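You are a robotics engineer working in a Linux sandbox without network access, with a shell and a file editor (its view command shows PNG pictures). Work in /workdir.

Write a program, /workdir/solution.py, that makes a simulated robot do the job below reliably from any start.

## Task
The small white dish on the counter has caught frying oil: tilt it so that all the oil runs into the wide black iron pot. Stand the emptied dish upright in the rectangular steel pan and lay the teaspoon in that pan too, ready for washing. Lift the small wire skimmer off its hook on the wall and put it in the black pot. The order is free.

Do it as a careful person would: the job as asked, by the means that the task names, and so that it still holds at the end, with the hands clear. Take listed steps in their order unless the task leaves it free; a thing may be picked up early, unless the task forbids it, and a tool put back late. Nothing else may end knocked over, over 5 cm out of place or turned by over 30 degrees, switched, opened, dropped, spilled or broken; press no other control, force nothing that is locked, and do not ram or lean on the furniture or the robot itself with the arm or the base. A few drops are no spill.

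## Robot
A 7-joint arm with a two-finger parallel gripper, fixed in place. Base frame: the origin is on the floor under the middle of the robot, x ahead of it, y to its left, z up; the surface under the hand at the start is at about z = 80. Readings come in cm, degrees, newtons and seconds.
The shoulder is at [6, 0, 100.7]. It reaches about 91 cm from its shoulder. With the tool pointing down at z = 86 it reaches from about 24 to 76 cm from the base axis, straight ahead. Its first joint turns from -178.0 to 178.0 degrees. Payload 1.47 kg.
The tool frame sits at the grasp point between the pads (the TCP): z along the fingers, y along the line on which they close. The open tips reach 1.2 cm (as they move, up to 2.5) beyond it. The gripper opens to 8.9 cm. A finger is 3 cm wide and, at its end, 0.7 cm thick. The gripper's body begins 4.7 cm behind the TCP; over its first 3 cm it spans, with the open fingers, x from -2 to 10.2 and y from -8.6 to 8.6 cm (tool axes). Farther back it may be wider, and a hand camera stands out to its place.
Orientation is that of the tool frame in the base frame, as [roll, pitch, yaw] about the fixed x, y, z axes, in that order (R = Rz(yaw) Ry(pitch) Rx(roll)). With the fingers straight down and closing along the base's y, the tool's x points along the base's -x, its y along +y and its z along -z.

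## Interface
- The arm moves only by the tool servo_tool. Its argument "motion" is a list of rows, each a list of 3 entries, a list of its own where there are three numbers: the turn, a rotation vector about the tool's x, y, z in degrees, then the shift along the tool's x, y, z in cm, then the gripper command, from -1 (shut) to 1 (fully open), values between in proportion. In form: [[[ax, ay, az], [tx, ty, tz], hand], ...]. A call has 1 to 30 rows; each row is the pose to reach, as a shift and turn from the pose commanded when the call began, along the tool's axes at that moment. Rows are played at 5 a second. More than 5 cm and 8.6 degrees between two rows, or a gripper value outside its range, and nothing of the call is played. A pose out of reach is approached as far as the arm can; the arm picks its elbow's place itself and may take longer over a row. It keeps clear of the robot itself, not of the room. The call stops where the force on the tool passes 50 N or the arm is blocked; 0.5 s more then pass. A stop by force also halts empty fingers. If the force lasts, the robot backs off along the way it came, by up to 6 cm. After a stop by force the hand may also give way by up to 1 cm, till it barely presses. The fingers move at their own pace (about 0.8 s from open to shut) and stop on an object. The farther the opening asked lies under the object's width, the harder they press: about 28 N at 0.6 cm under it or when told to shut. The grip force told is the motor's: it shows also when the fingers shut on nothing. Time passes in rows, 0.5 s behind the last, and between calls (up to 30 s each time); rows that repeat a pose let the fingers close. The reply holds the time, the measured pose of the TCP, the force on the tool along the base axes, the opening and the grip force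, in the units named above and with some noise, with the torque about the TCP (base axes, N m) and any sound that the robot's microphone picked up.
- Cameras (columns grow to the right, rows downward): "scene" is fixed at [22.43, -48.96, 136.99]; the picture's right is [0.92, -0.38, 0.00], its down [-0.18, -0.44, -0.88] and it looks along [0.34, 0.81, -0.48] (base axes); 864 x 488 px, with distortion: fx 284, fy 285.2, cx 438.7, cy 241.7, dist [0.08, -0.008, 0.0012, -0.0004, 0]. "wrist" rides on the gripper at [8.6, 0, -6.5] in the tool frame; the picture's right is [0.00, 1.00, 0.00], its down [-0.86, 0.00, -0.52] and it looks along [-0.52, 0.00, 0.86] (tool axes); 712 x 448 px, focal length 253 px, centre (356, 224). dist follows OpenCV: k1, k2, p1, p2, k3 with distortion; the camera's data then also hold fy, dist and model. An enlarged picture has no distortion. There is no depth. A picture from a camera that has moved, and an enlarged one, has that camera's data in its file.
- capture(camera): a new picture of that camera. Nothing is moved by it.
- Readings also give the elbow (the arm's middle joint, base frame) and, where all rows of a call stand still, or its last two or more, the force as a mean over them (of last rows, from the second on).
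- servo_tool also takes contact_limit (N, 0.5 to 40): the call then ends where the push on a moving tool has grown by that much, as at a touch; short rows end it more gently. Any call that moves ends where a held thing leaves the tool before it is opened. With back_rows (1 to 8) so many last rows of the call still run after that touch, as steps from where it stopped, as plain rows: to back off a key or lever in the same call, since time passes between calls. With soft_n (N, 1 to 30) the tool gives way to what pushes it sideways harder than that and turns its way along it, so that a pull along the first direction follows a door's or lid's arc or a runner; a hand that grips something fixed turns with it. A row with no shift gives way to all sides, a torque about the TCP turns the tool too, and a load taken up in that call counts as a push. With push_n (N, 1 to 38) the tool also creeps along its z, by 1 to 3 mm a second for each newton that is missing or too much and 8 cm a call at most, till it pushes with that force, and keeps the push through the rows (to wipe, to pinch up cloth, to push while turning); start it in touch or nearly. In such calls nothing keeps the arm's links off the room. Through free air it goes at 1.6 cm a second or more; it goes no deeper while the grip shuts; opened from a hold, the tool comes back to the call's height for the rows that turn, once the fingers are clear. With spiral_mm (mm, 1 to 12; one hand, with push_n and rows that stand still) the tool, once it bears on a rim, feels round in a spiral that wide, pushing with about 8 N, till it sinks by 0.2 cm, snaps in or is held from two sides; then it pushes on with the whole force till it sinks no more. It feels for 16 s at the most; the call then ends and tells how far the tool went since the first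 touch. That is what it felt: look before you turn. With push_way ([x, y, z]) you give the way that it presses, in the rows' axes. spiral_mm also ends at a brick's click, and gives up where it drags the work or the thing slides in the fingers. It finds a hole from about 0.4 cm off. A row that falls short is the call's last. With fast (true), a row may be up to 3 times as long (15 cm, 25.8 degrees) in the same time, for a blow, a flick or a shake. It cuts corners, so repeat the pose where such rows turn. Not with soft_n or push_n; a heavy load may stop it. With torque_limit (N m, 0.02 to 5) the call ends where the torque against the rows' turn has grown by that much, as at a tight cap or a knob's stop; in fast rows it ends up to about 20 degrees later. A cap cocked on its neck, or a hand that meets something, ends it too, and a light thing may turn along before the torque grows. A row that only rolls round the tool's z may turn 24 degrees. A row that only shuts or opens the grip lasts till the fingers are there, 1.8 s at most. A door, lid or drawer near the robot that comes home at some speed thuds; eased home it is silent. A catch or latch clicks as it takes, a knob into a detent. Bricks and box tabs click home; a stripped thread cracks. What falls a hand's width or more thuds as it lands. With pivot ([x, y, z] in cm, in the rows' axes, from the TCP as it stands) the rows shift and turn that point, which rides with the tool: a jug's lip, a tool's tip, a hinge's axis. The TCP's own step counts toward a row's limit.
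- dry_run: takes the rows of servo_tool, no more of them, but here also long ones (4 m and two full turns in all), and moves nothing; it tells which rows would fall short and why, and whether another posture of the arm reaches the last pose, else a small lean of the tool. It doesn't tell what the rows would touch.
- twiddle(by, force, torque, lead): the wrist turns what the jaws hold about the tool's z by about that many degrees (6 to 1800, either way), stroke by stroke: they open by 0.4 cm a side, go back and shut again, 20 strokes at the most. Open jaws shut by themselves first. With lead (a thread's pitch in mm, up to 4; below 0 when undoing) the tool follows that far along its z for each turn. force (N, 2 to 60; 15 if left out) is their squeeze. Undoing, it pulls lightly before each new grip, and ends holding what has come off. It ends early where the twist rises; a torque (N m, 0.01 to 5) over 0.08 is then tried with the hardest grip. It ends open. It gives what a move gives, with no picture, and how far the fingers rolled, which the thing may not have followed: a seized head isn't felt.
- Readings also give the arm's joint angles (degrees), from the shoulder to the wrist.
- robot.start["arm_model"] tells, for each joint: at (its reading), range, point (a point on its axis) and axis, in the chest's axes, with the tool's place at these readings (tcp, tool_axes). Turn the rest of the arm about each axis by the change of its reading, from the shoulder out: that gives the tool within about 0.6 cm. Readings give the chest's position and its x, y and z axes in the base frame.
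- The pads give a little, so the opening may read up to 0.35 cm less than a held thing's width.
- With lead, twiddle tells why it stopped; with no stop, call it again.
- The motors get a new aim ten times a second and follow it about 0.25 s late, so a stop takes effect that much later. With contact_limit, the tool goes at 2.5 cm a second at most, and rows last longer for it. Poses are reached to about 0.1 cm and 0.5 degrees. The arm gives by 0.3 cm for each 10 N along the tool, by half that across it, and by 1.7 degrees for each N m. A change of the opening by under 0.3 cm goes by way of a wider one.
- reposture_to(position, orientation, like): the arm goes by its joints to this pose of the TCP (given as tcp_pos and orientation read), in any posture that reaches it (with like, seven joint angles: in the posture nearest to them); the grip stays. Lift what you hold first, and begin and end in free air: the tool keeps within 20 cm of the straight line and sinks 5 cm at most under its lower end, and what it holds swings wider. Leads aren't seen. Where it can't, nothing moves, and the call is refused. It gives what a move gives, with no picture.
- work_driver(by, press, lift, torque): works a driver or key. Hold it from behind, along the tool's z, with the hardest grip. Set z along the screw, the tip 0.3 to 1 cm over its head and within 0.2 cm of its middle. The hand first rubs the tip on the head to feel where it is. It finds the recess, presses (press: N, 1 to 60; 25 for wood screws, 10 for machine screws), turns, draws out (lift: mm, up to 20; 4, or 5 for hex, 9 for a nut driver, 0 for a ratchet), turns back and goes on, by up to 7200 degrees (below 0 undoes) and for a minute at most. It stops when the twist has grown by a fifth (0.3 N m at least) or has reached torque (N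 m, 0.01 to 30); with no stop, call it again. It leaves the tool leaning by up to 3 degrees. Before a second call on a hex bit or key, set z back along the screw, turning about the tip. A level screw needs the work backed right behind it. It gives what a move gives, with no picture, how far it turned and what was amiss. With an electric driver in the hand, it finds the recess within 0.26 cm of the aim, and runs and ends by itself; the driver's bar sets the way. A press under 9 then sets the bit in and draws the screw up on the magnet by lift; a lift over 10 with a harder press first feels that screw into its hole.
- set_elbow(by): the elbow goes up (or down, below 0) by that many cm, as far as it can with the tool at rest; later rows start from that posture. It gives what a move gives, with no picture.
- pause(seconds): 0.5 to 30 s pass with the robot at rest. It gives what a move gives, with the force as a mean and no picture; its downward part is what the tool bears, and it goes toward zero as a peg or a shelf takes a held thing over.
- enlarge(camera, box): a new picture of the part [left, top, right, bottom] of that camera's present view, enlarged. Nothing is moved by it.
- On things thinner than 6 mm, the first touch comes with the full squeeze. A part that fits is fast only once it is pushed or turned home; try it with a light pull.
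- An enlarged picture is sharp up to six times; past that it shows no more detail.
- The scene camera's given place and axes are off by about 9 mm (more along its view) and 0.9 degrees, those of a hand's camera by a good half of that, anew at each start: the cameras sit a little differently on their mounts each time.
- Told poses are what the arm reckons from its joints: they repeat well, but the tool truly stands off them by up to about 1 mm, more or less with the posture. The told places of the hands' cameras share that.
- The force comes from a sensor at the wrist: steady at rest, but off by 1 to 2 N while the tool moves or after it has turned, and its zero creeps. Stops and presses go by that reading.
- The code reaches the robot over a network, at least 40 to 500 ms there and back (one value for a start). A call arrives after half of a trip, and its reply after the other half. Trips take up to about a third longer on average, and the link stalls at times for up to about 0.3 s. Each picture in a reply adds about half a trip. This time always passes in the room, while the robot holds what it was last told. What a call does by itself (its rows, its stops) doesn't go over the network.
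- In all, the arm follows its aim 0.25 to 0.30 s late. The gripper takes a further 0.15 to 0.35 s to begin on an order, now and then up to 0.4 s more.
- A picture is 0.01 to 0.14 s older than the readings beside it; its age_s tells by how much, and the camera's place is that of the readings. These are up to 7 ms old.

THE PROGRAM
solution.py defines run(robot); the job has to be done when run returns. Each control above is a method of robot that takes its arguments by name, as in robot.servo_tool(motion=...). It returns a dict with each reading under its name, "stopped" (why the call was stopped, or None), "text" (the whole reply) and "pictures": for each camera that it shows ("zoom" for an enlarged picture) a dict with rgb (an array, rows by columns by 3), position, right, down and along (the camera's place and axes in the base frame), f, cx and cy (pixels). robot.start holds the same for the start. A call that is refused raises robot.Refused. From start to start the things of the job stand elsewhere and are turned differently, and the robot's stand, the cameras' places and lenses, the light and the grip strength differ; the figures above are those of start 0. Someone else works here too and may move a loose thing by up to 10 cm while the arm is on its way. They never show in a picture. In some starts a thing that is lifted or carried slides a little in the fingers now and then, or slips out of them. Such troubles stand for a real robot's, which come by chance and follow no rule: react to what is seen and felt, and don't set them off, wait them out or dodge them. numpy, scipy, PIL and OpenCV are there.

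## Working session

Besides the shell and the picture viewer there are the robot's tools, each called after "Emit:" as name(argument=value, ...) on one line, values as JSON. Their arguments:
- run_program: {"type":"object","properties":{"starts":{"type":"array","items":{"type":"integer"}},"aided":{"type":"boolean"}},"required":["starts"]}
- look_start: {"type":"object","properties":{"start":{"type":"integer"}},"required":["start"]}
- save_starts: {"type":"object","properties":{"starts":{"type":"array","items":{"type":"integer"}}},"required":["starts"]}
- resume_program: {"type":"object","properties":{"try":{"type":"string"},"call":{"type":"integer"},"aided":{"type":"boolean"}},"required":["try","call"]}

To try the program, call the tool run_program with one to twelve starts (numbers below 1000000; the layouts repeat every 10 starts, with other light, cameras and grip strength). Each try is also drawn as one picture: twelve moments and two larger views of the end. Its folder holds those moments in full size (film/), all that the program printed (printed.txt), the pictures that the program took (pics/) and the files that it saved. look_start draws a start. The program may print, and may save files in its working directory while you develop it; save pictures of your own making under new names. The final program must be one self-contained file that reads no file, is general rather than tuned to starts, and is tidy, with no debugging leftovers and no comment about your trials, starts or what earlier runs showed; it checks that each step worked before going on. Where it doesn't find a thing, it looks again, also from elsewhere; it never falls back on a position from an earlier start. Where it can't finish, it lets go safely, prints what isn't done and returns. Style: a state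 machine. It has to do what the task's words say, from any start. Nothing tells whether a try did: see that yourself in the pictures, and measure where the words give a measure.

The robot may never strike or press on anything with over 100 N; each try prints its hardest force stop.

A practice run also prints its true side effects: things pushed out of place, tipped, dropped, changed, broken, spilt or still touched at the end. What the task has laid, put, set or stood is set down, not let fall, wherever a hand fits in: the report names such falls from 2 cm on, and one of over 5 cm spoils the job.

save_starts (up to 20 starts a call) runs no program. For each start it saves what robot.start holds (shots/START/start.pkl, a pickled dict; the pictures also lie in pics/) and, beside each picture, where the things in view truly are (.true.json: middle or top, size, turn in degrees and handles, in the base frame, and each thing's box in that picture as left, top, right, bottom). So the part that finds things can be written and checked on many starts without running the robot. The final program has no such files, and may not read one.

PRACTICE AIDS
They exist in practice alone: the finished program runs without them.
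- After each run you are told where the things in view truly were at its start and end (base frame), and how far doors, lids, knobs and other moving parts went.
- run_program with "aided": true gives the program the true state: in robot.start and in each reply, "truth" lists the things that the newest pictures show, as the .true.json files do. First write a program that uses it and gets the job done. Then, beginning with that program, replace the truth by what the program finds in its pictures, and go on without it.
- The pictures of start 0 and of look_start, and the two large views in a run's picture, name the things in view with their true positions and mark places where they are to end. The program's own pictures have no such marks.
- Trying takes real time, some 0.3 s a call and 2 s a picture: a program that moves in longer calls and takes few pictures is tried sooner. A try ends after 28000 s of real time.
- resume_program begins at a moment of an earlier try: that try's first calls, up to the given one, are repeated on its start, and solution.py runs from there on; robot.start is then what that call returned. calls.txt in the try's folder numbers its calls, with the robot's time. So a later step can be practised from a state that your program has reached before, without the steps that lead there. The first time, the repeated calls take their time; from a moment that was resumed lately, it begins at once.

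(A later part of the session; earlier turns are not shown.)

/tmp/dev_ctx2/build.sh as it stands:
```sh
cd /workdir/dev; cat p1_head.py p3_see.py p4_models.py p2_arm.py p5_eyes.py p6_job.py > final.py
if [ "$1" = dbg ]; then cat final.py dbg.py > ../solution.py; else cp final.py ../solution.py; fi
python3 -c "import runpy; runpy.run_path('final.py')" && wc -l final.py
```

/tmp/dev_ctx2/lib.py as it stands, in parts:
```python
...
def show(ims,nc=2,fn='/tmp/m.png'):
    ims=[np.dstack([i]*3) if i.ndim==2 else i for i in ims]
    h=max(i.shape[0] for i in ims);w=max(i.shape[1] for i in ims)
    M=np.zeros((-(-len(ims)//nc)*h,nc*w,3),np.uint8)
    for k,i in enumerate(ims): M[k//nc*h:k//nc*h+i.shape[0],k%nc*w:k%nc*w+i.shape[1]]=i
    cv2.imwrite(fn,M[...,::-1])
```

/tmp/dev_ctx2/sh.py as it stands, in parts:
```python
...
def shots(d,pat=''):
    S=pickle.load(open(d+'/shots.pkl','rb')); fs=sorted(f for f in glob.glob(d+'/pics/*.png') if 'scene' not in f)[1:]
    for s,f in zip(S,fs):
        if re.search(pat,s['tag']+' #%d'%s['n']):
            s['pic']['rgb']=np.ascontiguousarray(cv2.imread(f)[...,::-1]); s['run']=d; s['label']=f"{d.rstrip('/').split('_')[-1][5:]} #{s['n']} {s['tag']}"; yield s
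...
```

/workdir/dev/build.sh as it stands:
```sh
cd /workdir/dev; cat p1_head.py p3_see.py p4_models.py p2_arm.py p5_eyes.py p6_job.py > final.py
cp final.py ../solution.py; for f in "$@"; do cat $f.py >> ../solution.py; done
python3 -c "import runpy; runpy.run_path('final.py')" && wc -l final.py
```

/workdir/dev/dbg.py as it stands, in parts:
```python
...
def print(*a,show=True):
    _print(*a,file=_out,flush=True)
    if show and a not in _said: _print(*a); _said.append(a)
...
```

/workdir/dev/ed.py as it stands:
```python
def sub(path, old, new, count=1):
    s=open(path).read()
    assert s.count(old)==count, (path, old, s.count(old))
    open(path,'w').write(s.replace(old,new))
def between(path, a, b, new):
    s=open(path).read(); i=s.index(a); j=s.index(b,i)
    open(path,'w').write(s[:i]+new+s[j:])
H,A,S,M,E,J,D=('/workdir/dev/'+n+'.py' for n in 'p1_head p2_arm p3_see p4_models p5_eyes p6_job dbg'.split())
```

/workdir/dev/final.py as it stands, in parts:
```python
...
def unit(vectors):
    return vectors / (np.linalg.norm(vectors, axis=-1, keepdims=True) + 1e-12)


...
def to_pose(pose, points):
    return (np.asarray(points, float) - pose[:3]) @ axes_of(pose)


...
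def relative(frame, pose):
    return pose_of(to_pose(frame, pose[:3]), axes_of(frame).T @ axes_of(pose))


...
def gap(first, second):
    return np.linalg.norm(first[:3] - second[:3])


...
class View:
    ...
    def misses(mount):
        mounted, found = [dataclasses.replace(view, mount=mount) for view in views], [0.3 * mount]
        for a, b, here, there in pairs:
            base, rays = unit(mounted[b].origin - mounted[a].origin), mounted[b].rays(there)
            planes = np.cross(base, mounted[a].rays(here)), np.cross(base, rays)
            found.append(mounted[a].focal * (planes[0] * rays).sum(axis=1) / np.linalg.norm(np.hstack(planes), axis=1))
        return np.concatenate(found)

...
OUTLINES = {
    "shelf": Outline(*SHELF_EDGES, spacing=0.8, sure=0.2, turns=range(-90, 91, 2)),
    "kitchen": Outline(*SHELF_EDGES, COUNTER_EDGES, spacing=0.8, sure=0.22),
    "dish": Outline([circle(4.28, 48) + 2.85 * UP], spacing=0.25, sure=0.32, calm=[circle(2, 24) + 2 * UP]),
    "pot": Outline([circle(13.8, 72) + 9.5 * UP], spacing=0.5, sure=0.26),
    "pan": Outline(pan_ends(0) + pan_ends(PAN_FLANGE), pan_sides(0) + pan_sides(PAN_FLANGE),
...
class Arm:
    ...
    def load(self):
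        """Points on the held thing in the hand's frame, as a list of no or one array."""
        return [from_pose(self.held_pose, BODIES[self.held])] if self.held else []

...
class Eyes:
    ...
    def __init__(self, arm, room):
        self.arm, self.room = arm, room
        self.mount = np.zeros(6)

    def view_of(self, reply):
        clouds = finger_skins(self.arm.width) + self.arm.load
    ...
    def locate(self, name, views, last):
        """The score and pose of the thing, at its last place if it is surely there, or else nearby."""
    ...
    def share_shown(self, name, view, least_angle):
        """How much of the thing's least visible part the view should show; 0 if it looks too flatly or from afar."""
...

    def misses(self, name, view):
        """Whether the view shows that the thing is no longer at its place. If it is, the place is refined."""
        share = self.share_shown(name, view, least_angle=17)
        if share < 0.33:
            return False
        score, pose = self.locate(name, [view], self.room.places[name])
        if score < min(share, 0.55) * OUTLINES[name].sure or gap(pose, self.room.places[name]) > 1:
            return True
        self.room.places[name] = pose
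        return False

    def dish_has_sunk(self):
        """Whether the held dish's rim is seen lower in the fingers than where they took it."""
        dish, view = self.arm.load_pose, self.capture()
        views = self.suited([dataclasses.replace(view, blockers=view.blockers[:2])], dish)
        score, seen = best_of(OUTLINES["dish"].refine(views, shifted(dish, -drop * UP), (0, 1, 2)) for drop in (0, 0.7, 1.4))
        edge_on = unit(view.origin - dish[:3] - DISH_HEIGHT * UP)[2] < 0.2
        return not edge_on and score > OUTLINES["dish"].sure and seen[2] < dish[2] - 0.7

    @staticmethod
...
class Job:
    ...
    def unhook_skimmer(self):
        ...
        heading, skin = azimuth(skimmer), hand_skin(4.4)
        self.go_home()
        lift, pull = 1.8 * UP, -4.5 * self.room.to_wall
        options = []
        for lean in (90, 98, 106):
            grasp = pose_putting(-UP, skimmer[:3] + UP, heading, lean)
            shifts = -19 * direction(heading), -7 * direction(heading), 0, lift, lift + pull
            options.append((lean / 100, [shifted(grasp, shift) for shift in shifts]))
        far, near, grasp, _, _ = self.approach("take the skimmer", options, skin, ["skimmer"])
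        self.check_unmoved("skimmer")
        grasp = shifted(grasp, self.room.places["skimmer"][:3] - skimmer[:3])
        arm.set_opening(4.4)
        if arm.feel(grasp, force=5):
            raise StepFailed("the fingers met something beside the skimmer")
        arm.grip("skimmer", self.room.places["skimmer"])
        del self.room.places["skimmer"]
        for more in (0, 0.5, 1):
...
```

```bash
cd /workdir; cat > dev/pm.py <<'E'
import sys,glob,cv2,numpy as np
sys.path.insert(0,'/workdir/dev')
from lib import show
sc=float(sys.argv[1]); nc=int(sys.argv[2]); sl=eval('np.s_[%s]'%sys.argv[3]); ims=[]
for d in sys.argv[4:]:
    fs=sorted(f for f in glob.glob(d+'/pics/*.png') if 'scene' not in f)
    for f in np.array(fs)[sl]:
        im=cv2.resize(cv2.imread(f)[...,::-1],None,fx=sc,fy=sc,interpolation=cv2.INTER_AREA)
        cv2.putText(im,d.split('start')[-1]+' '+f.split('/')[-1][:3],(3,12),0,.42,(0,255,0)); ims.append(im)
show(ims,nc)
E
python3 dev/pm.py 0.36 6 '22:52' runs/019_start103; cp /tmp/m.png /tmp/m1.png; python3 dev/pm.py 0.42 5 '7:22' runs/019_start109
```

```text
(no output)
```

View /tmp/m1.png

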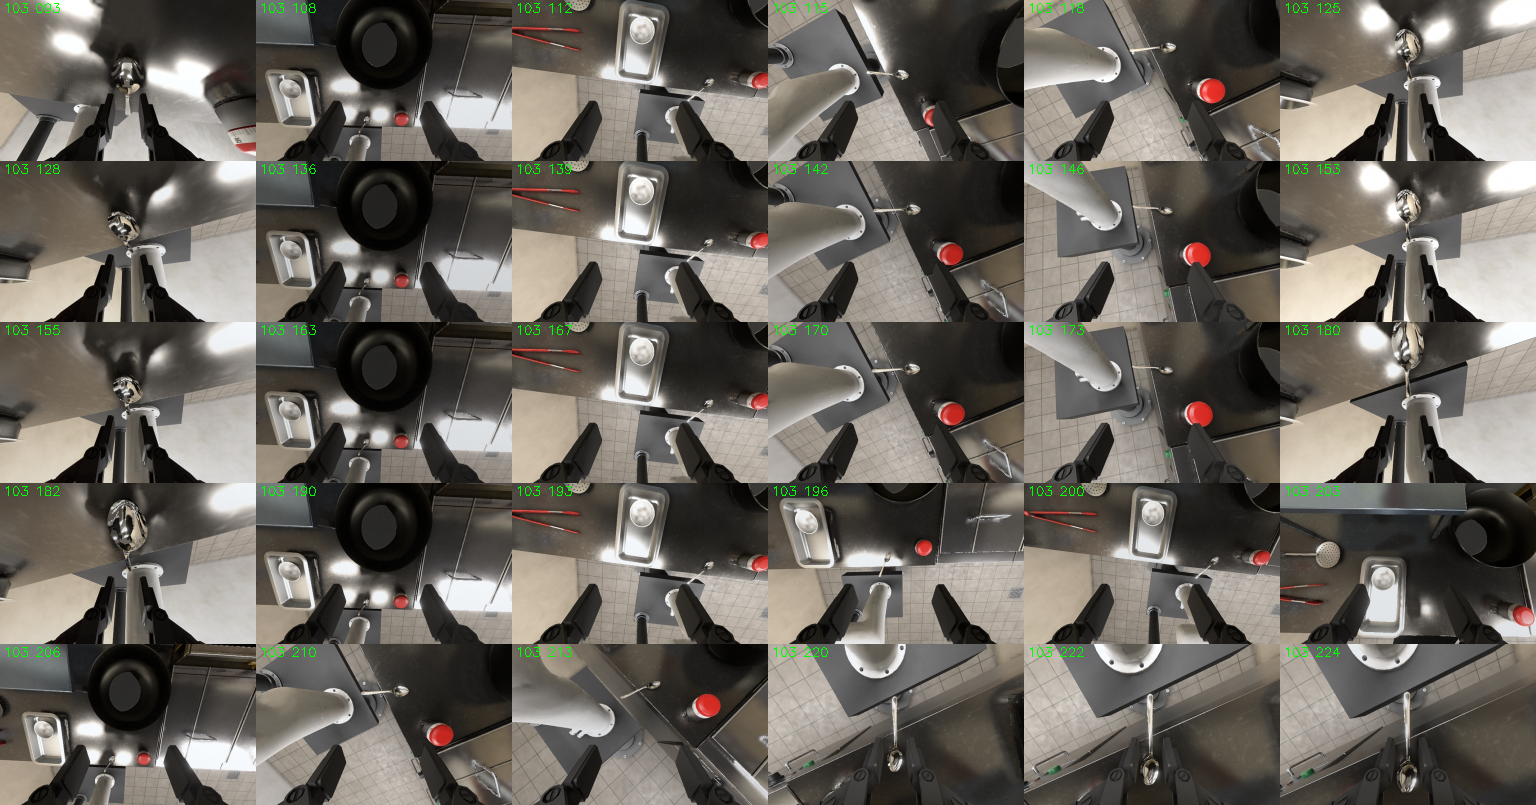

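View /tmp/m.png

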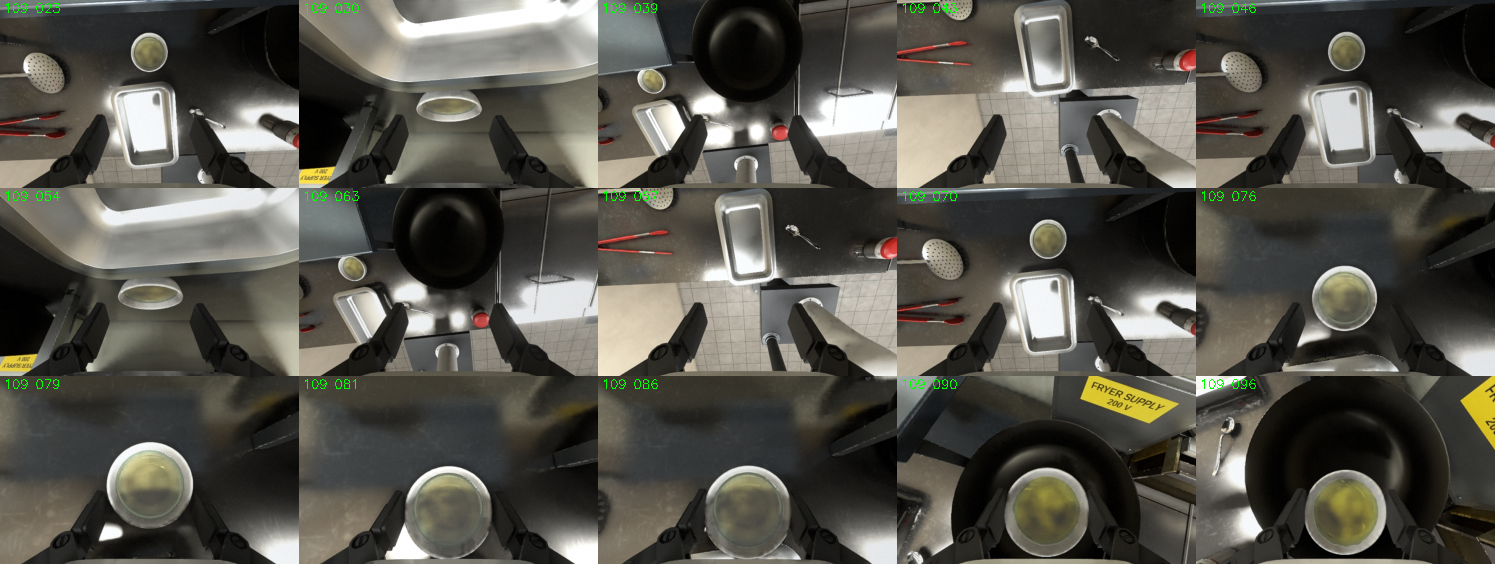

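```bash
cd /workdir; grep -h -A1 "check_unmoved.*86\.[0-9].* -2[08]\." runs/01*_start?9/log.txt | grep "check dish" | sed -E 's/ +/ /g' | cut -c1-100; cat > /tmp/a.py <<'E'
import sys,glob,json,pickle,types,numpy as np,cv2
sys.path.insert(0,'dev')
from final import *
np.set_printoptions(precision=2,suppress=True,linewidth=200)
fs=sorted(glob.glob('runs/019_start109/pics/*wrist.png'))
print(open(fs[8][:-3]+'json').read()[:600])
E
python3 /tmp/a.py
```

```text
 check dish 0.50 share 1.00 [56.3 25.3 80. -0.1 0. 0. ] err [ 0.39 -0.12]
 check dish 0.51 share 1.00 [56.4 25.3 80. 0.1 0. 0. ] err [ 0.47 -0.05]
 check dish 0.49 share 1.00 [57.3 27.1 80. 0.1 0. 0. ] err [0.47 0.05]
 check dish 0.49 share 1.00 [56.4 25.3 80. -0.2 0. 0. ] err [ 0.51 -0.08]
 check dish 0.50 share 1.00 [55.6 24.6 80. -0.2 0. 0. ] err [ 0.1 -0.1]
 check dish 0.44 share 1.00 [54. 25.4 80. -0.2 0. 0. ] err [ 0.15 -0. ]
 check dish 0.53 share 1.00 [55.9 25.4 80. -0. 0. 0. ] err [-0.05 -0.03]
 check dish 0.51 share 1.00 [56.3 25.3 80. -0. 0. 0. ] err [ 0.44 -0.06]
 check dish 0.48 share 1.00 [56.6 25.5 80. 0. 0. 0. ] err [0.68 0.06]
 check dish 0.47 share 1.00 [56.6 25.3 80. 0. 0. 0. ] err [ 0.67 -0.14]
{"position": [42.38, 26.05, 87.82], "right": [0.048, 0.9988, 0.0017], "down": [0.5098, -0.026, 0.8599], "along": [0.859, -0.0403, -0.5105], "f": 252.7, "cx": 356.0, "cy": 224.0, "age_s": 0.116}
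```

```bash
cd /workdir/dev; python3 - <<'E'
from ed import *
between(E,'    def misses(self','    def dish_has_sunk','''    def misses(self, name, view):
        """Whether the view shows that the thing is no longer at its place. If it is, the place is refined.

        The test is milder where the thing has been missed before and then found again.
        """
        share = self.share_shown(name, view, least_angle=17)
        if share < 0.33:
            return False
        place = self.room.places[name]
        score, pose = self.locate(name, [view], place)
        across_sight = np.linalg.norm(np.cross(pose[:3] - place[:3], unit(view.origin - place[:3])))
        leeway = 1 + 0.5 * sum(gap(place, earlier) < 1.5 for earlier in self.missed_at[name])
        if score * leeway < min(share, 0.55) * OUTLINES[name].sure or across_sight > 0.9 * leeway:
            self.missed_at[name].append(place)
            return True
        self.room.places[name] = pose
        return False

''')
sub(E,'''        self.mount = np.zeros(6)
''','''        self.mount = np.zeros(6)
        self.missed_at = collections.defaultdict(list)
''')
sub(J,'far, near, grasp, _, _ = ','far, _, grasp, _, _ = ')
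E
bash build.sh; awk 'length>128{print FILENAME": "FNR": "$0}' p[1-6]_*.py
```

```text
1468 final.py
p3_see.py: 179:         xs, ys = (first + cell * np.arange(-reach, int((last - first) / cell) + reach + 1, 0.5) for first, last in zip(low, high))
p6_job.py: 414:         return any(self.eyes.accept("skimmer", *self.eyes.search_wall([self.view_of_wall(sideways)])) for sideways in (0, 10, -10))
p6_job.py: 479:         landmarks = [other for other in self.room.places if other == vessel or (other == "dish" and self.room.holds(vessel, other))]
```

```bash
cd /workdir; cat > /tmp/a.py <<'E'
import sys,glob,pickle,numpy as np
sys.path.insert(0,'dev')
from final import *
np.set_printoptions(precision=0,suppress=True,linewidth=200)
for run in sorted(glob.glob(sys.argv[1])):
    S=pickle.load(open(run+'/shots.pkl','rb')); o=[]
    for s in S:
        if s['held'] and 'view_from' in s['tag']:
            v={'skimmer':'pot'}.get(s['held'],'pan')
            o.append('%s %s (%s)'%(s['held'][:2],relative(s['kitchen'],s['pose'])[:5],to_pose(s['kitchen'],s['places'][v][:3])[:2]))
    print(run[-3:],*o)
E
python3 /tmp/a.py 'runs/015_*' | sed -E 's/ +/ /g; s/\.//g'
```

```text
t70 di [-22 30 18 -57 18] ([-17 22]) sp [-26 21 19 3 15] ([-17 22]) sk [ -7 -17 19 18 15] ([ 1 -15])
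t71 di [-10 8 25 79 30] ([-7 24]) sp [-7 16 19 94 15] ([-7 24]) sk [ -5 -13 19 10 15] ([ 3 -12])
t72 di [-21 33 16 -34 30] ([-10 25]) sp [ -9 17 19 101 15] ([-10 26]) sk [ -7 -16 19 12 15] ([ 1 -15])
t73 di [-27 35 16 -67 30] ([-22 23]) sp [-29 19 19 23 15] ([-21 23]) sk [ -7 -15 19 2 15] ([ 1 -15])
t74 di [-31 34 16 -59 30] ([-24 23]) sp [-33 21 19 16 15] ([-24 23]) sk [ -7 -16 19 7 15] ([ 1 -15])
t75 di [-18 10 16 79 42] ([-15 28]) sp [-17 36 19 -71 15] ([-15 28]) sk [ -7 -15 19 3 15] ([ 1 -15])
t76 di [-32 38 16 -56 30] ([-25 27]) sp [-31 21 19 49 15] ([-25 27]) sk [ -7 -16 19 8 15] ([ 1 -14])
t77 di [-21 34 16 -75 30] ([-17 22]) sp [-26 22 19 0 15] ([-17 22]) sk [ -7 -15 19 3 15] ([ 1 -14])
t78 di [-31 31 16 -57 30] ([-24 20]) sp [-31 15 19 33 15] ([-24 20]) sk [ -7 -16 19 12 15] ([ 1 -15])
t79 di [-26 25 19 117 -28] ([-24 20]) sp [-28 12 19 57 15] ([-23 20]) sk [ -7 -16 19 7 15] ([ 1 -15])
```

```bash
cd /workdir; wc -l solution.py; cat dev/p1_head.py dev/p6_job.py
```

```text
1468 solution.py
"""Kitchen job: pour the dish's oil into the pot, put dish and teaspoon in the steel pan,
and move the wire skimmer from its hook into the pot.

Lengths are in cm and angles in degrees, in the base frame unless said otherwise.
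A pose is [x, y, z, heading, lean, roll]: the heading is the compass direction of its own x axis,
the lean raises that axis, and the roll turns about it. A thing's own z points up from its foot.
The hand's own x points to its camera's side and its z back along the fingers.
"""
import collections
import contextlib
import dataclasses
import enum
import functools
import itertools

import cv2
import numpy as np
from scipy.optimize import least_squares, minimize
from scipy.spatial.transform import Rotation

COUNTER_Z = 80.0
TRAVEL_HEIGHTS = COUNTER_Z + np.array([15, 19, 24, 32])
UP = np.array([0.0, 0.0, 1.0])
SHOULDER = np.array([6.0, 0.0, 100.7])

FULL_OPENING = 8.9
HAND_TO_TOOL = np.array([1.0, -1.0, -1.0])
CAMERA_IN_HAND = np.array([8.6, 0.0, 6.4])
WRIST_IN_HAND = np.array([0.0, 0.0, 24.7])

DISH_RADIUS, DISH_HEIGHT = 4.25, 3.0
POT_RADIUS, POT_HEIGHT = 14.0, 9.6
TIMER_RADIUS, TIMER_HEIGHT = 3.2, 6.3
VESSEL_FLOOR = 0.4
PAN_HALF, PAN_CORNER, PAN_FLANGE, PAN_HEIGHT = np.array([13.25, 8.1]), 3.5, 1.5, 3.9
SHELF_DEPTH, SHELF_LENGTH, SHELF_HEIGHT = 26.2, 58.4, 17.0
COUNTER_FRONT, COUNTER_END = -36.0, -31.2


class StepFailed(Exception):
    """A step did not work out; the state machine decides what to do next."""


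class Slipped(StepFailed):
    """The fingers have lost their hold on a thing."""

    def __init__(self, name):
        super().__init__(f"the {name} has slipped")
        self.name = name


# ---------------------------------------------------------------- geometry

def unit(vectors):
    return vectors / (np.linalg.norm(vectors, axis=-1, keepdims=True) + 1e-12)


def direction(angle):
    return np.array([np.cos(np.radians(angle)), np.sin(np.radians(angle)), 0.0])


def bearing(vector):
    return np.degrees(np.arctan2(vector[1], vector[0]))


def wrapped(angle):
    return (angle + 180) % 360 - 180


def azimuth(point):
    return bearing(point[:3] - SHOULDER)


def make_pose(position, heading=0.0, lean=0.0, roll=0.0):
    return np.array([*position, heading, lean, roll], float)


def home_pose(heading):
    return make_pose(SHOULDER + 32 * direction(heading) + 21 * UP, heading)


def is_hanging(pose):
    return pose[4] == 90


def shifted(pose, shift):
    return make_pose(pose[:3] + shift, *pose[3:])


def at_height(pose, z):
    return shifted(pose, (z - pose[2]) * UP)


def axes_of(pose):
    (ch, cl, cr), (sh, sl, sr) = np.cos(np.radians(pose[3:])), np.sin(np.radians(pose[3:]))
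    return np.array([[ch * cl, -sh, -ch * sl], [sh * cl, ch, -sh * sl], [sl, 0, cl]]) @ [[1, 0, 0], [0, cr, -sr], [0, sr, cr]]


def from_pose(pose, points):
    return np.asarray(points, float) @ axes_of(pose).T + pose[:3]


def to_pose(pose, points):
    return (np.asarray(points, float) - pose[:3]) @ axes_of(pose)


def pose_of(position, axes):
    return make_pose(position, bearing(axes[:, 0]), bearing([np.hypot(*axes[:2, 0]), axes[2, 0]]), bearing(axes[2, :0:-1]))


def composed(frame, pose):
    return pose_of(from_pose(frame, pose[:3]), axes_of(frame) @ axes_of(pose))


def relative(frame, pose):
    return pose_of(to_pose(frame, pose[:3]), axes_of(frame).T @ axes_of(pose))


def wound_like(pose, heading):
    """The same pose, with its heading within half a turn of this one."""
    return make_pose(pose[:3], heading + wrapped(pose[3] - heading), *pose[4:])


def untwisted(pose):
    """The same pose of the hand, with its heading in the winding that the wrist can take there."""
    return wound_like(pose, azimuth(pose))


def pose_putting(own_point, target, *angles):
    """The pose with these angles which brings one of its own points to the target."""
    pose = make_pose(target, *angles)
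    return shifted(pose, -axes_of(pose) @ own_point)


def gap(first, second):
    return np.linalg.norm(first[:3] - second[:3])


def steps_between(start, end, shift, turn):
    heading, lean, roll = np.abs(end[3:] - start[3:])
    return max(gap(start, end) / shift, np.hypot(heading + roll, lean) / turn)


def subdivided(route, shift, turn):
    """The poses after the route's first one, in steps of at most that shift and turn."""
    poses = []
    for start, end in itertools.pairwise(route):
        count = int(np.ceil(steps_between(start, end, shift, turn)))
        poses += list(np.linspace(start, end, count + 1)[1:])
    return poses or [route[-1]]


def box_distance(points, low, high):
    """Signed distance of points from a box, in any number of dimensions."""
    outside = np.maximum(np.asarray(low) - points, points - np.asarray(high))
    return np.linalg.norm(np.maximum(outside, 0), axis=-1) + np.minimum(outside.max(axis=-1), 0)


def wall_distance(radial, height, inner_foot, inner_top, outer, top):
    """Signed distance from a vessel's wall, given in its cross-section, with a sloping inner face."""
    slope = np.arctan2(inner_top - inner_foot, top)
    inner = (inner_foot - radial) * np.cos(slope) + height * np.sin(slope)
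    return np.maximum(inner, box_distance(np.stack([radial, height], -1), [inner_foot, -5], [outer, top]))


def segment_distance(points, start, end):
    share = np.clip((points - start) @ (end - start) / np.sum((end - start) ** 2), 0, 1)
    return np.linalg.norm(points - start - share[:, None] * (end - start), axis=1)


def circle(radius, count, sweep=360):
    return np.array([radius * direction(angle) for angle in np.linspace(0, sweep, count + 1)])


def block(near, far, spacing=1.3):
    """Points on the skin of a tapered block between two rectangles (x0, x1, y0, y1, z)."""
    near, far = np.array(near, float), np.array(far, float)
    spans = max(near[1] - near[0], far[1] - far[0]), max(near[3] - near[2], far[3] - far[2]), np.abs(far - near).max()
    grid = np.array(list(itertools.product(*(np.linspace(0, 1, int(span / spacing) + 2) for span in spans))))
    u, v, w = grid[((grid == 0) | (grid == 1)).any(axis=1)].T
    x0, x1, y0, y1, z = (near + w[:, None] * (far - near)).T
    return np.column_stack([x0 + u * (x1 - x0), y0 + v * (y1 - y0), z])


def tip_reach(opening):
    """How far the finger tips stand beyond the TCP."""
    return np.interp(opening, [0, 2.2, 4.4, 6.7, 8.0, 8.9], [2.4, 2.45, 2.3, 1.87, 1.48, 1.15])


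def finger_skins(opening):
    """Points on each of the two fingers, in the hand's frame."""
    pad, tip = opening / 2, -tip_reach(opening)
    finger = np.vstack([block((-1.5, 1.5, pad, pad + 0.7, tip), (-1.5, 1.5, pad, pad + 1.4, tip + 1.2)),
                        block((-1.5, 1.5, pad, pad + 1.4, tip + 2.2), (-1.5, 1.5, pad, pad + 1.4, tip + 4.2)),
                        block((-1.3, 1.3, pad, pad + 2.0, tip + 5.0), (-1, 1, pad, pad + 4.2, tip + 8.2))])
    return [finger, finger * [1, -1, 1]]


def hand_skin(opening):
    """Points on fingers, body and camera of the hand, in its own frame."""
    return np.vstack([*finger_skins(opening),
                      block((-2.2, 2.2, -5.2, 5.2, 5.2), (-3.8, 3.8, -4.6, 4.6, 15.5), 2),
                      block((-3.8, 3.8, -4.2, 4.2, 17), (-3.8, 3.8, -4.2, 4.2, 24), 2.6),
                      block((-6, -3, -1.7, 1.7, 8.3), (-6, -3, -1.7, 1.7, 12.7)),
                      block((9.9, 10.2, -1.3, 1.3, 6.2), (7.3, 11.1, -1.3, 1.3, 8.2)),
                      block((7.3, 11.1, -1.3, 1.3, 8.5), (3, 4.2, -0.7, 0.7, 13.2))])


# ---------------------------------------------------------------- the job

class State(enum.Enum):
    """Each state is carried out by the method of Job that has its name."""

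    SURVEY = enum.auto()
    CHOOSE = enum.auto()
    FIND = enum.auto()
    PICK_DISH = enum.auto()
    CARRY_OIL = enum.auto()
    POUR = enum.auto()
    PLACE_DISH = enum.auto()
    PICK_SPOON = enum.auto()
    PLACE_SPOON = enum.auto()
    PICK_SKIMMER = enum.auto()
    UNHOOK_SKIMMER = enum.auto()
    PLACE_SKIMMER = enum.auto()
    INSPECT = enum.auto()
    RECOVER = enum.auto()
    PUT_ASIDE = enum.auto()
    LET_GO = enum.auto()
    FINISH = enum.auto()
    DONE = enum.auto()


DESTINATIONS = {"dish": "pan", "spoon": "pan", "skimmer": "pot"}
PICK_STATES = {"dish": State.PICK_DISH, "spoon": State.PICK_SPOON, "skimmer": State.PICK_SKIMMER}
PLACE_STATES = {"dish": State.PLACE_DISH, "spoon": State.PLACE_SPOON, "skimmer": State.PLACE_SKIMMER}
ON_COUNTER = "pot", "pan", "dish", "spoon"
DISH_LEAN_COSTS = {30: 0, 42: 0.1, 18: 0.3, -20: 0.4, -28: 0.4, 54: 1.5, -36: 1.5}
SET_DOWN_HEIGHT = 6.5
TRIES = 8

# Places of the camera from the shoulder, with the hand's heading and lean. They differ widely in
# their turn, which is what gauging the camera needs, and together they cover the counter.
OVERVIEWS = [((34, -8, 27), -75, 35), ((36, -3, 33), -25, 65), ((36, 4, 27), 25, 60), ((32, 9, 32), 75, 35),
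             ((26, 12, 25), 40, 40), ((36, 0, 23), 0, 30)]


class Job:
    def __init__(self, robot):
        self.robot = robot
        self.arm, self.room = Arm(robot), Room()
        self.planner, self.eyes = Planner(self.arm, self.room), Eyes(self.arm, self.room)
        self.overviews = [self.eyes.view_of(robot.start)]
        self.subject = "survey"
        self.failures = collections.Counter()
        self.failures_with_this_hold = 0
        self.way_out = []
        self.tried_poses = []
        self.hints = {}
        self.poured = False
        self.inspected = False

    def run(self):
        state = State.SURVEY
        while state is not State.DONE and self.failures[self.subject] < 2 * TRIES:
            try:
                state = getattr(self, state.name.lower())()
            except (StepFailed, self.robot.Refused) as trouble:
                self.note_trouble(state, trouble)
                state = State.RECOVER
        if self.arm.held:
            self.let_go()
        missing = [f"the {name} has not been set down in the {vessel}" for name, vessel in DESTINATIONS.items()
                   if not self.is_done(name)] + ([] if self.poured else ["the oil is not poured"])
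        print("Not done: " + "; ".join(missing) if missing else "The job is done.")

    def note_trouble(self, state, trouble):
        print(f"{state.name}: {trouble}")
        self.failures[self.subject] += 1
        if isinstance(trouble, Slipped):
            self.hints[trouble.name] = self.room.lying_under(self.arm.pose)
            self.room.fallen.add(trouble.name)

    @property
    def holds_oil(self):
        return self.arm.held == "dish" and not self.poured

    def is_done(self, name):
        return self.room.holds(DESTINATIONS[name], name) and name not in self.room.fallen and (name != "dish" or self.poured)

    # ------------------------------------------------------------ states

    def survey(self):
        """Looks the counter over, gauges the camera, and finds the furniture and the things."""
        fresh = self.look_around((0, 30, -30)[self.failures["survey"] % 3])
        self.overviews = self.eyes.calibrate(self.overviews + fresh)
        self.eyes.find_kitchen(self.overviews)
        self.eyes.find_timer(self.overviews)
        for name in ON_COUNTER:
            score, pose = self.eyes.search(name, self.overviews[-len(fresh):])
            if not self.eyes.accept(name, score, pose):
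                self.hints[name] = pose
        return State.CHOOSE

    def choose(self):
        for name in DESTINATIONS:
            if not self.is_done(name) and self.failures[name] < TRIES:
                self.subject, self.inspected, self.failures_with_this_hold = name, False, 0
                return State.FIND
        self.subject = "end"
        return State.FINISH if self.inspected or self.failures["end"] > 2 else State.INSPECT

    def find(self):
        self.go_home()
        for vessel in ("pot", "pan"):
            if vessel not in self.room.places or self.failures.total():
                self.look_at(vessel)
        if is_hanging(self.look_at(self.subject)):
            return State.UNHOOK_SKIMMER
        return State.CHOOSE if self.is_done(self.subject) else PICK_STATES[self.subject]

    def pick_dish(self):
        """Takes the dish across its rim, from outside, so that the fingers stay out of the oil."""
        dish = self.room.places["dish"]
        rim, skin, targets, options = (DISH_HEIGHT - 0.3) * UP, hand_skin(FULL_OPENING), self.dish_targets(), []
        for lean, cost in DISH_LEAN_COSTS.items():
            cost -= 3 * self.will_fit("dish", make_pose(rim, 0, lean), targets, skin)
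            for turn in range(-170, 171, 10):
                grasp = make_pose(dish[:3] + rim, azimuth(dish) + turn, lean)
                entry = shifted(grasp, -2.5 * np.sign(lean) * direction(grasp[3]))
                options += self.planner.descents(cost, [shifted(entry, 3.5 * UP), entry, grasp], skin, ["dish"], enough=2)
        outer, above, entry, grasp = self.approach("take the dish", options, skin, ["dish"])
        across = direction(grasp[3] + 90)
        for pose in (entry, grasp):
            self.check_unmoved("dish")
            correction = across * (across @ (self.room.places["dish"] - dish)[:3])
            if self.arm.feel(shifted(pose, correction)):
                raise StepFailed("the fingers met something beside the dish")
        self.check_unmoved("dish")
        self.arm.grip("dish", make_pose(dish[:3] + correction, grasp[3]))
        del self.room.places["dish"]
        self.arm.move(shifted(self.arm.pose, 2 * UP), above, outer, speed=6)
        self.way_out = []
        return State.CARRY_OIL if self.holds_oil else State.PLACE_DISH

    def carry_oil(self):
        """Brings the full dish straight over the pot, low and level, if it is seen to sit firmly in the fingers."""
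        pot, skin, options = self.room.places["pot"], self.arm.skin, []
        for height, turn in itertools.product(TRAVEL_HEIGHTS, range(-165, 166, 15)):
            pose = at_height(make_pose(pot[:3], azimuth(pot) + turn, -self.arm.held_pose[4]), height)
            if self.room.clearance([pose], skin) > 2.5:
                options.append((height / 10 + self.planner.strain(pose) + abs(pose[3] - self.arm.pose[3]) / 300, [pose]))
        way, _ = self.planner.choose("the pot", options)
        if self.eyes.dish_has_sunk():
            self.lower_and_release()
            raise Slipped("dish")
        self.travel(*way)
        return State.POUR

    def pour(self):
        """Tilts the dish slowly about its lip, low over the middle of the pot, and lets it drain."""
        pot = self.look_at("pot")
        level = -self.arm.held_pose[4]
        side = np.sign(level)
        lip = from_pose(self.arm.held_pose, [side * DISH_RADIUS, 0, DISH_HEIGHT])
        skin, options = self.arm.skin, []
        for turn, height, most in itertools.product(range(-165, 166, 15), (9, 11, 13, 15), (105, 90)):
            heading = azimuth(pot) + turn
            target = pot[:3] + height * UP - 2 * side * direction(heading)
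< truncated lines 372-447 >
...name in filter(self.is_done, DESTINATIONS):
            place = self.look_at(name)
            if name == "dish" and self.eyes.sees_oil(self.eyes.capture(), place):
                self.poured = False
            if not self.is_done(name):
                raise StepFailed(f"the {name} is not as it should be left")
        return State.CHOOSE

    def recover(self):
        """Backs out into free air, and tries again or gives the thing up."""
        self.back_out()
        failures = self.failures[self.subject]
        if self.room.kitchen is None:
            return State.SURVEY if failures < 3 else State.DONE
        if self.arm.held:
            self.arm.raise_elbow()
            self.failures_with_this_hold += 1
            if failures < TRIES and self.failures_with_this_hold < 3:
                return State.POUR if self.holds_oil else PLACE_STATES[self.arm.held]
            return State.PUT_ASIDE if failures < TRIES + 2 else State.LET_GO
        self.arm.set_opening(max(self.arm.opening, 2))
        if failures == TRIES // 2:
            self.room.places.pop(self.subject, None)  # it may have been mistaken for something else
        return State.CHOOSE

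    def put_aside(self):
        """Frees the hand, to take the thing in another way or to give it up."""
        return self.set_down(self.free_spots(), None)

    def let_go(self):
        """The last resort for a thing that can be brought nowhere."""
        self.lower_and_release()
        return State.DONE if self.arm.held else State.CHOOSE

    def finish(self):
        self.go_home()
        return State.DONE

    # ------------------------------------------------------------ where things go, as lists of (cost, pose)

    def dish_targets(self):
        """At one end of the pan, which leaves room for the spoon."""
        targets = []
        for along, heading, tilt in itertools.product((-6.4, -5.2, 5.2, 6.4), range(0, 360, 10), (0, -7, 7)):
            target = make_pose(from_pose(self.room.places["pan"], [along, 0, VESSEL_FLOOR]), heading, tilt)
            on_spoon = self.room.clearance([target], BODIES["dish"], ["pan"]) < 0
            targets.append((abs(tilt) / 10 - 0.4 * abs(along) + 3 * on_spoon, target))
        return targets

    def spoon_targets(self):
        """On the pan's floor, as far as can be from its walls and from the dish."""
        pan, floor, targets = self.room.places["pan"], PAN_HALF - 2.7, []
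        dish = to_pose(pan, self.room.places["dish"][:3])[:2] if self.room.holds("pan", "dish") else (6.4, 0)
        spots = np.array(list(itertools.product(np.arange(-5, 5.1, 0.5), np.arange(-4, 4.1, 0.5), [VESSEL_FLOOR])))
        for turn in range(0, 360, 6):
            points = (from_pose(make_pose(np.zeros(3), turn), BODIES["spoon"]) + spots[:, None])[..., :2]
            from_dish = np.linalg.norm(points - dish, axis=2) - DISH_RADIUS
            margins = np.minimum(-box_distance(points, -floor, floor), from_dish).min(axis=1)
            for index, roll in itertools.product(np.argsort(-margins)[:5], (0, -30, 30)):
                if margins[index] > -1:
                    target = make_pose(from_pose(pan, spots[index]), pan[3] + turn, 0, roll)
                    targets.append((abs(roll) / 20 - min(margins[index], 1.2), target))
        return targets

    def skimmer_targets(self):
        """Across the inside of the pot, basket down, so that both ends meet the sloping wall."""
        middle = self.room.places["pot"][:3] + 4.6 * UP
        return [(0, make_pose(middle + 0.8 * direction(heading), heading, 10)) for heading in range(0, 360, 15)]

    def free_spots(self):
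        """On the counter, nearby and away from the other things."""
        targets = []
        for x, y, turn in itertools.product(range(-26, -5, 4), range(-24, 33, 4), range(0, 360, 45)):
            target = make_pose(from_pose(self.room.kitchen, [x, y, 1.2]), turn)
            clear = self.room.clearance([shifted(target, 2 * UP)], BODIES[self.arm.held])
            if clear > 1 and self.room.floor_under(target[:3]) == COUNTER_Z:
                targets.append((gap(target, self.arm.pose) / 50 - min(clear, 3), target))
        return targets

    # ------------------------------------------------------------ moving

    def travel(self, *route):
        if self.holds_oil:
            self.arm.move(*route, speed=10, turn_rate=25)
        else:
            self.arm.move(*route)

    def go_home(self):
        """Rises toward home as far as the joints allow. From free air, a change of posture does the rest."""
        home = home_pose(self.room.kitchen[3])
        for angles in (home[3:], self.arm.pose[3:]):
            with contextlib.suppress(StepFailed):
                self.travel(*self.planner.way_to(make_pose(home[:3], *angles), self.arm.skin))
            if self.room.clearance([self.arm.pose], self.arm.skin) > 12:
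                break
        else:
            raise StepFailed("the hand does not get into free air")
        self.arm.take_home_posture(home[3])
        self.arm.set_opening(FULL_OPENING)

    def approach(self, purpose, options, skin=None, ignore=()):
        """Chooses a route, rather one not tried before, goes as far as its second pose, and returns the route.

        The hand comes down by feel, as someone may have moved a thing into its way.
        """
        options = [(cost + 0.5 * sum(steps_between(route[-1], pose, 2, 25) < 1 for pose in self.tried_poses), route)
                   for cost, route in options]
        way, route = self.planner.choose(purpose, options, skin, ignore)
        self.tried_poses.append(route[-1])
        self.travel(*way[:-1])
        for pose in route[:2]:
            self.way_out = [self.arm.pose]
            if self.arm.feel(pose):
                raise StepFailed(f"the hand met something on its way to {purpose}")
        self.way_out = [route[1], route[0]]
        return route

    def back_out(self):
        way, self.way_out = self.way_out, []
        self.arm.move(*[pose for pose in way if gap(pose, way[-1]) <= gap(self.arm.pose, way[-1])], speed=6)

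    # ------------------------------------------------------------ looking

    def look_around(self, heading):
        self.arm.take_home_posture(heading)
        views = []
        for place, turn, lean in OVERVIEWS:
            self.arm.move(pose_putting(CAMERA_IN_HAND, from_pose(make_pose(SHOULDER, heading), place), heading + turn, lean))
            views.append(self.eyes.capture())
        return views

    def view_from_above(self, target, distance, earlier):
        """A view of the target from about that far, clear of fingers and load, from another side than the earlier views."""
        arm, skin, options = self.arm, self.arm.skin, []
        leans = [-arm.held_pose[4]] if arm.held == "dish" else [15, 25, 40]
        for lean, turn, farther in itertools.product(leans, range(-165, 166, 15), (0, 4, 10)):
            heading = azimuth(target) + turn
            ray = -axes_of(make_pose(target[:3], heading, lean - 11))[:, 2]
            camera = target[:3] - (distance + farther) * ray
            pose = pose_putting(CAMERA_IN_HAND, camera, heading, lean)
            glare = max(-ray @ self.room.to_wall, 0)
            sight = to_pose(self.room.kitchen, np.linspace(target[:3], camera, 20))
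            hidden = max(4 - box_distance(sight, *FIXTURES["shelf"]).min(), 0)
            repeated = sum(max(1 - gap(ray, unit(target[:3] - view.origin)) / 0.4, 0) for view in earlier)
            if pose[2] > TRAVEL_HEIGHTS[0] and self.room.clearance([pose], skin) > 2.5:
                cost = self.planner.strain(pose) + abs(heading - arm.pose[3]) / 300 + lean / 200 + farther / 10
                options.append((cost + 2 * glare + hidden / 2 + 3 * repeated, [pose]))
        self.travel(*self.planner.choose("get a view", options)[0])
        return self.eyes.capture()

    def view_of_wall(self, sideways):
        heading = self.room.kitchen[3]
        reach = to_pose(make_pose(SHOULDER, heading), from_pose(self.room.kitchen, [SHELF_DEPTH, 0, 0]))[0]
        camera = from_pose(make_pose(SHOULDER, heading), [reach - 38, sideways, 36])
        options = [(lean / 100, [pose_putting(CAMERA_IN_HAND, camera, azimuth(camera), lean)]) for lean in (100, 110)]
        self.travel(*self.planner.choose("see the wall", options)[0])
        return self.eyes.capture()

    def look_near(self, name, guess):
        """Whether a fresh view confirms the guess, or two views agree on another place nearby."""
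        views, needed = [], 2 if name in self.room.fallen else 1
        while guess is not None and not is_hanging(guess) and len(views) < 3 + needed:
            distance = 27 if self.arm.held and not views else 29 if name in ("dish", "spoon") else 38
            from_here = self.holds_oil and not views
            views.append(self.eyes.capture() if from_here else self.view_from_above(guess, distance, views))
            self.eyes.review(views[-1], [other for other in ON_COUNTER if other != name])
            score, pose = self.eyes.locate(name, views[-2:] if self.eyes.may_be_askew(name) else views[-1:], guess)
            confirmed = gap(pose, guess) < 2 and len(views) >= needed
            if self.eyes.accept(name, 1.2 * score if confirmed else score, pose):
                if confirmed:
                    return True
                guess = pose
        self.room.places.pop(name, None)
        return False

    def look_along_wall(self):
        self.go_home()
        return any(self.eyes.accept("skimmer", *self.eyes.search_wall([self.view_of_wall(sideways)])) for sideways in (0, 10, -10))

    def look_everywhere(self, name):
        self.room.fallen.add(name)
        views = []
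        for x, y in ((-20, -12), (-22, 22), (4, 14), (2, -14)):
            views.append(self.view_from_above(from_pose(self.room.kitchen, [x, y, 0]), 42, []))
            self.eyes.review(views[-1], ON_COUNTER)
        return self.look_near(name, self.eyes.search(name, views)[1])

    def look_at(self, name):
        """Finds the thing afresh and returns its place: first near where it should be, then everywhere."""
        if not (self.look_near(name, self.hints.pop(name, self.room.places.get(name)))
                or (name == "skimmer" and self.look_along_wall()) or self.look_everywhere(name)):
            raise StepFailed(f"the {name} is nowhere to be seen")
        return self.room.places[name]

    def check_unmoved(self, *names):
        """Looks from where the hand is, and fails if one of these things has been moved."""
        view = self.eyes.capture()
        for name in names:
            if self.eyes.misses(name, view):
                raise StepFailed(f"the {name} is not where it was")

    # ------------------------------------------------------------ taking and leaving

    def will_fit(self, name, hold, targets, skin):
        """Whether the hand, with that pose on the thing, has room to lower it at one of the targets."""
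        poses = (composed(target, hold) for _, target in targets)
        return any(self.room.clearance([pose, shifted(pose, SET_DOWN_HEIGHT * UP)], skin, [name]) > 0.4 for pose in poses)

    def pick_up_lying(self, name, spots, targets):
        """Takes a thing at one of these spots along its handle, if possible so that the hand will fit at a target."""
        arm, places, opening = self.arm, self.room.places, 3.0
        skin, releasing, options = hand_skin(opening), hand_skin(2.1), []
        tilts = (0, 0), (20, 0), (-20, 0), (40, 0), (-30, 0), (0, 18), (0, -18)
        for along, depth, turn, (lean, roll) in itertools.product(spots, (1.5, 0.3), (0, 180), tilts):
            spot = from_pose(places[name], [along, 0, 0])
            grasp = untwisted(pose_putting(-1.8 * UP, spot, places[name][3] + turn, lean, roll))
            tips = max(self.room.floor_under(spot), spot[2] - depth)
            grasp[2] += tips - from_pose(grasp, skin)[:, 2].min()
            fits = self.will_fit(name, relative(places[name], grasp), targets, releasing)
            cost = abs(lean) / 40 + abs(roll) / 15 + abs(along - spots[0]) / 5 - depth / 2 - 3 * fits
            options += self.planner.descents(cost, [shifted(grasp, 5 * UP), shifted(grasp, 0.6 * UP)], skin, [name], enough=1.4)
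        arm.set_opening(opening)
        hold = relative(places[name], self.approach(f"take the {name}", options, skin, [name])[-1])
        for height in (1.4, 0):
            self.check_unmoved(name)
            if arm.feel(shifted(wound_like(composed(places[name], hold), arm.pose[3]), height * UP)):
                raise StepFailed(f"the fingers met something above the {name}")
        self.check_unmoved(name)
        if arm.feel(shifted(arm.pose, -1.2 * UP), speed=1, force=2.5):
            arm.move(shifted(arm.pose, 0.2 * UP))
        arm.grip(name, places[name])
        del places[name]
        self.back_out()

    def set_down(self, targets, vessel):
        """Lowers the held thing at the best of the (cost, pose) targets till it touches, and lets go."""
        arm, name, opening = self.arm, self.arm.held, self.arm.release_opening
        skin, options = hand_skin(opening), []
        for cost, target in targets:
            pose = arm.pose_setting(target)
            options += self.planner.descents(cost, [shifted(pose, SET_DOWN_HEIGHT * UP), pose], skin, (), enough=1.2)
        pose = self.approach(f"set the {name} down", options, skin)[-1]
        landmarks = [other for other in self.room.places if other == vessel or (other == "dish" and self.room.holds(vessel, other))]
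        # A thing that has slid in the fingers touches early with one end; another lean makes up for that.
        for lean in (0, 10, -10, 20, -20):
            self.check_unmoved(*landmarks)
            above, nearly, below = (pose + [0, 0, height, 0, lean, 0] for height in (SET_DOWN_HEIGHT, 1.5, -2))
            if lean:
                arm.feel(above, force=6)
            if not arm.feel(nearly):
                break
        else:
            raise StepFailed(f"the {name} met something before it was down")
        self.check_unmoved(*landmarks)
        if not arm.feel(below, speed=1.2, force=2.5):
            raise StepFailed(f"nothing bears the {name}")
        self.hints[name] = arm.load_pose
        self.room.fallen.discard(name)
        arm.set_opening(opening)
        self.back_out()
        self.look_at(name)
        if vessel and not self.room.holds(vessel, name):
            raise StepFailed(f"the {name} has not come to rest in the {vessel}")
        return State.CHOOSE

    def lower_and_release(self):
        """Lowers the held thing on to what is below, and takes the hand away."""
        start = self.arm.pose
        with contextlib.suppress(StepFailed, self.robot.Refused):
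            self.arm.feel(at_height(start, COUNTER_Z))
            self.arm.set_opening(self.arm.release_opening)
            self.arm.move(start, speed=6)


def run(robot):
    Job(robot).run()
```

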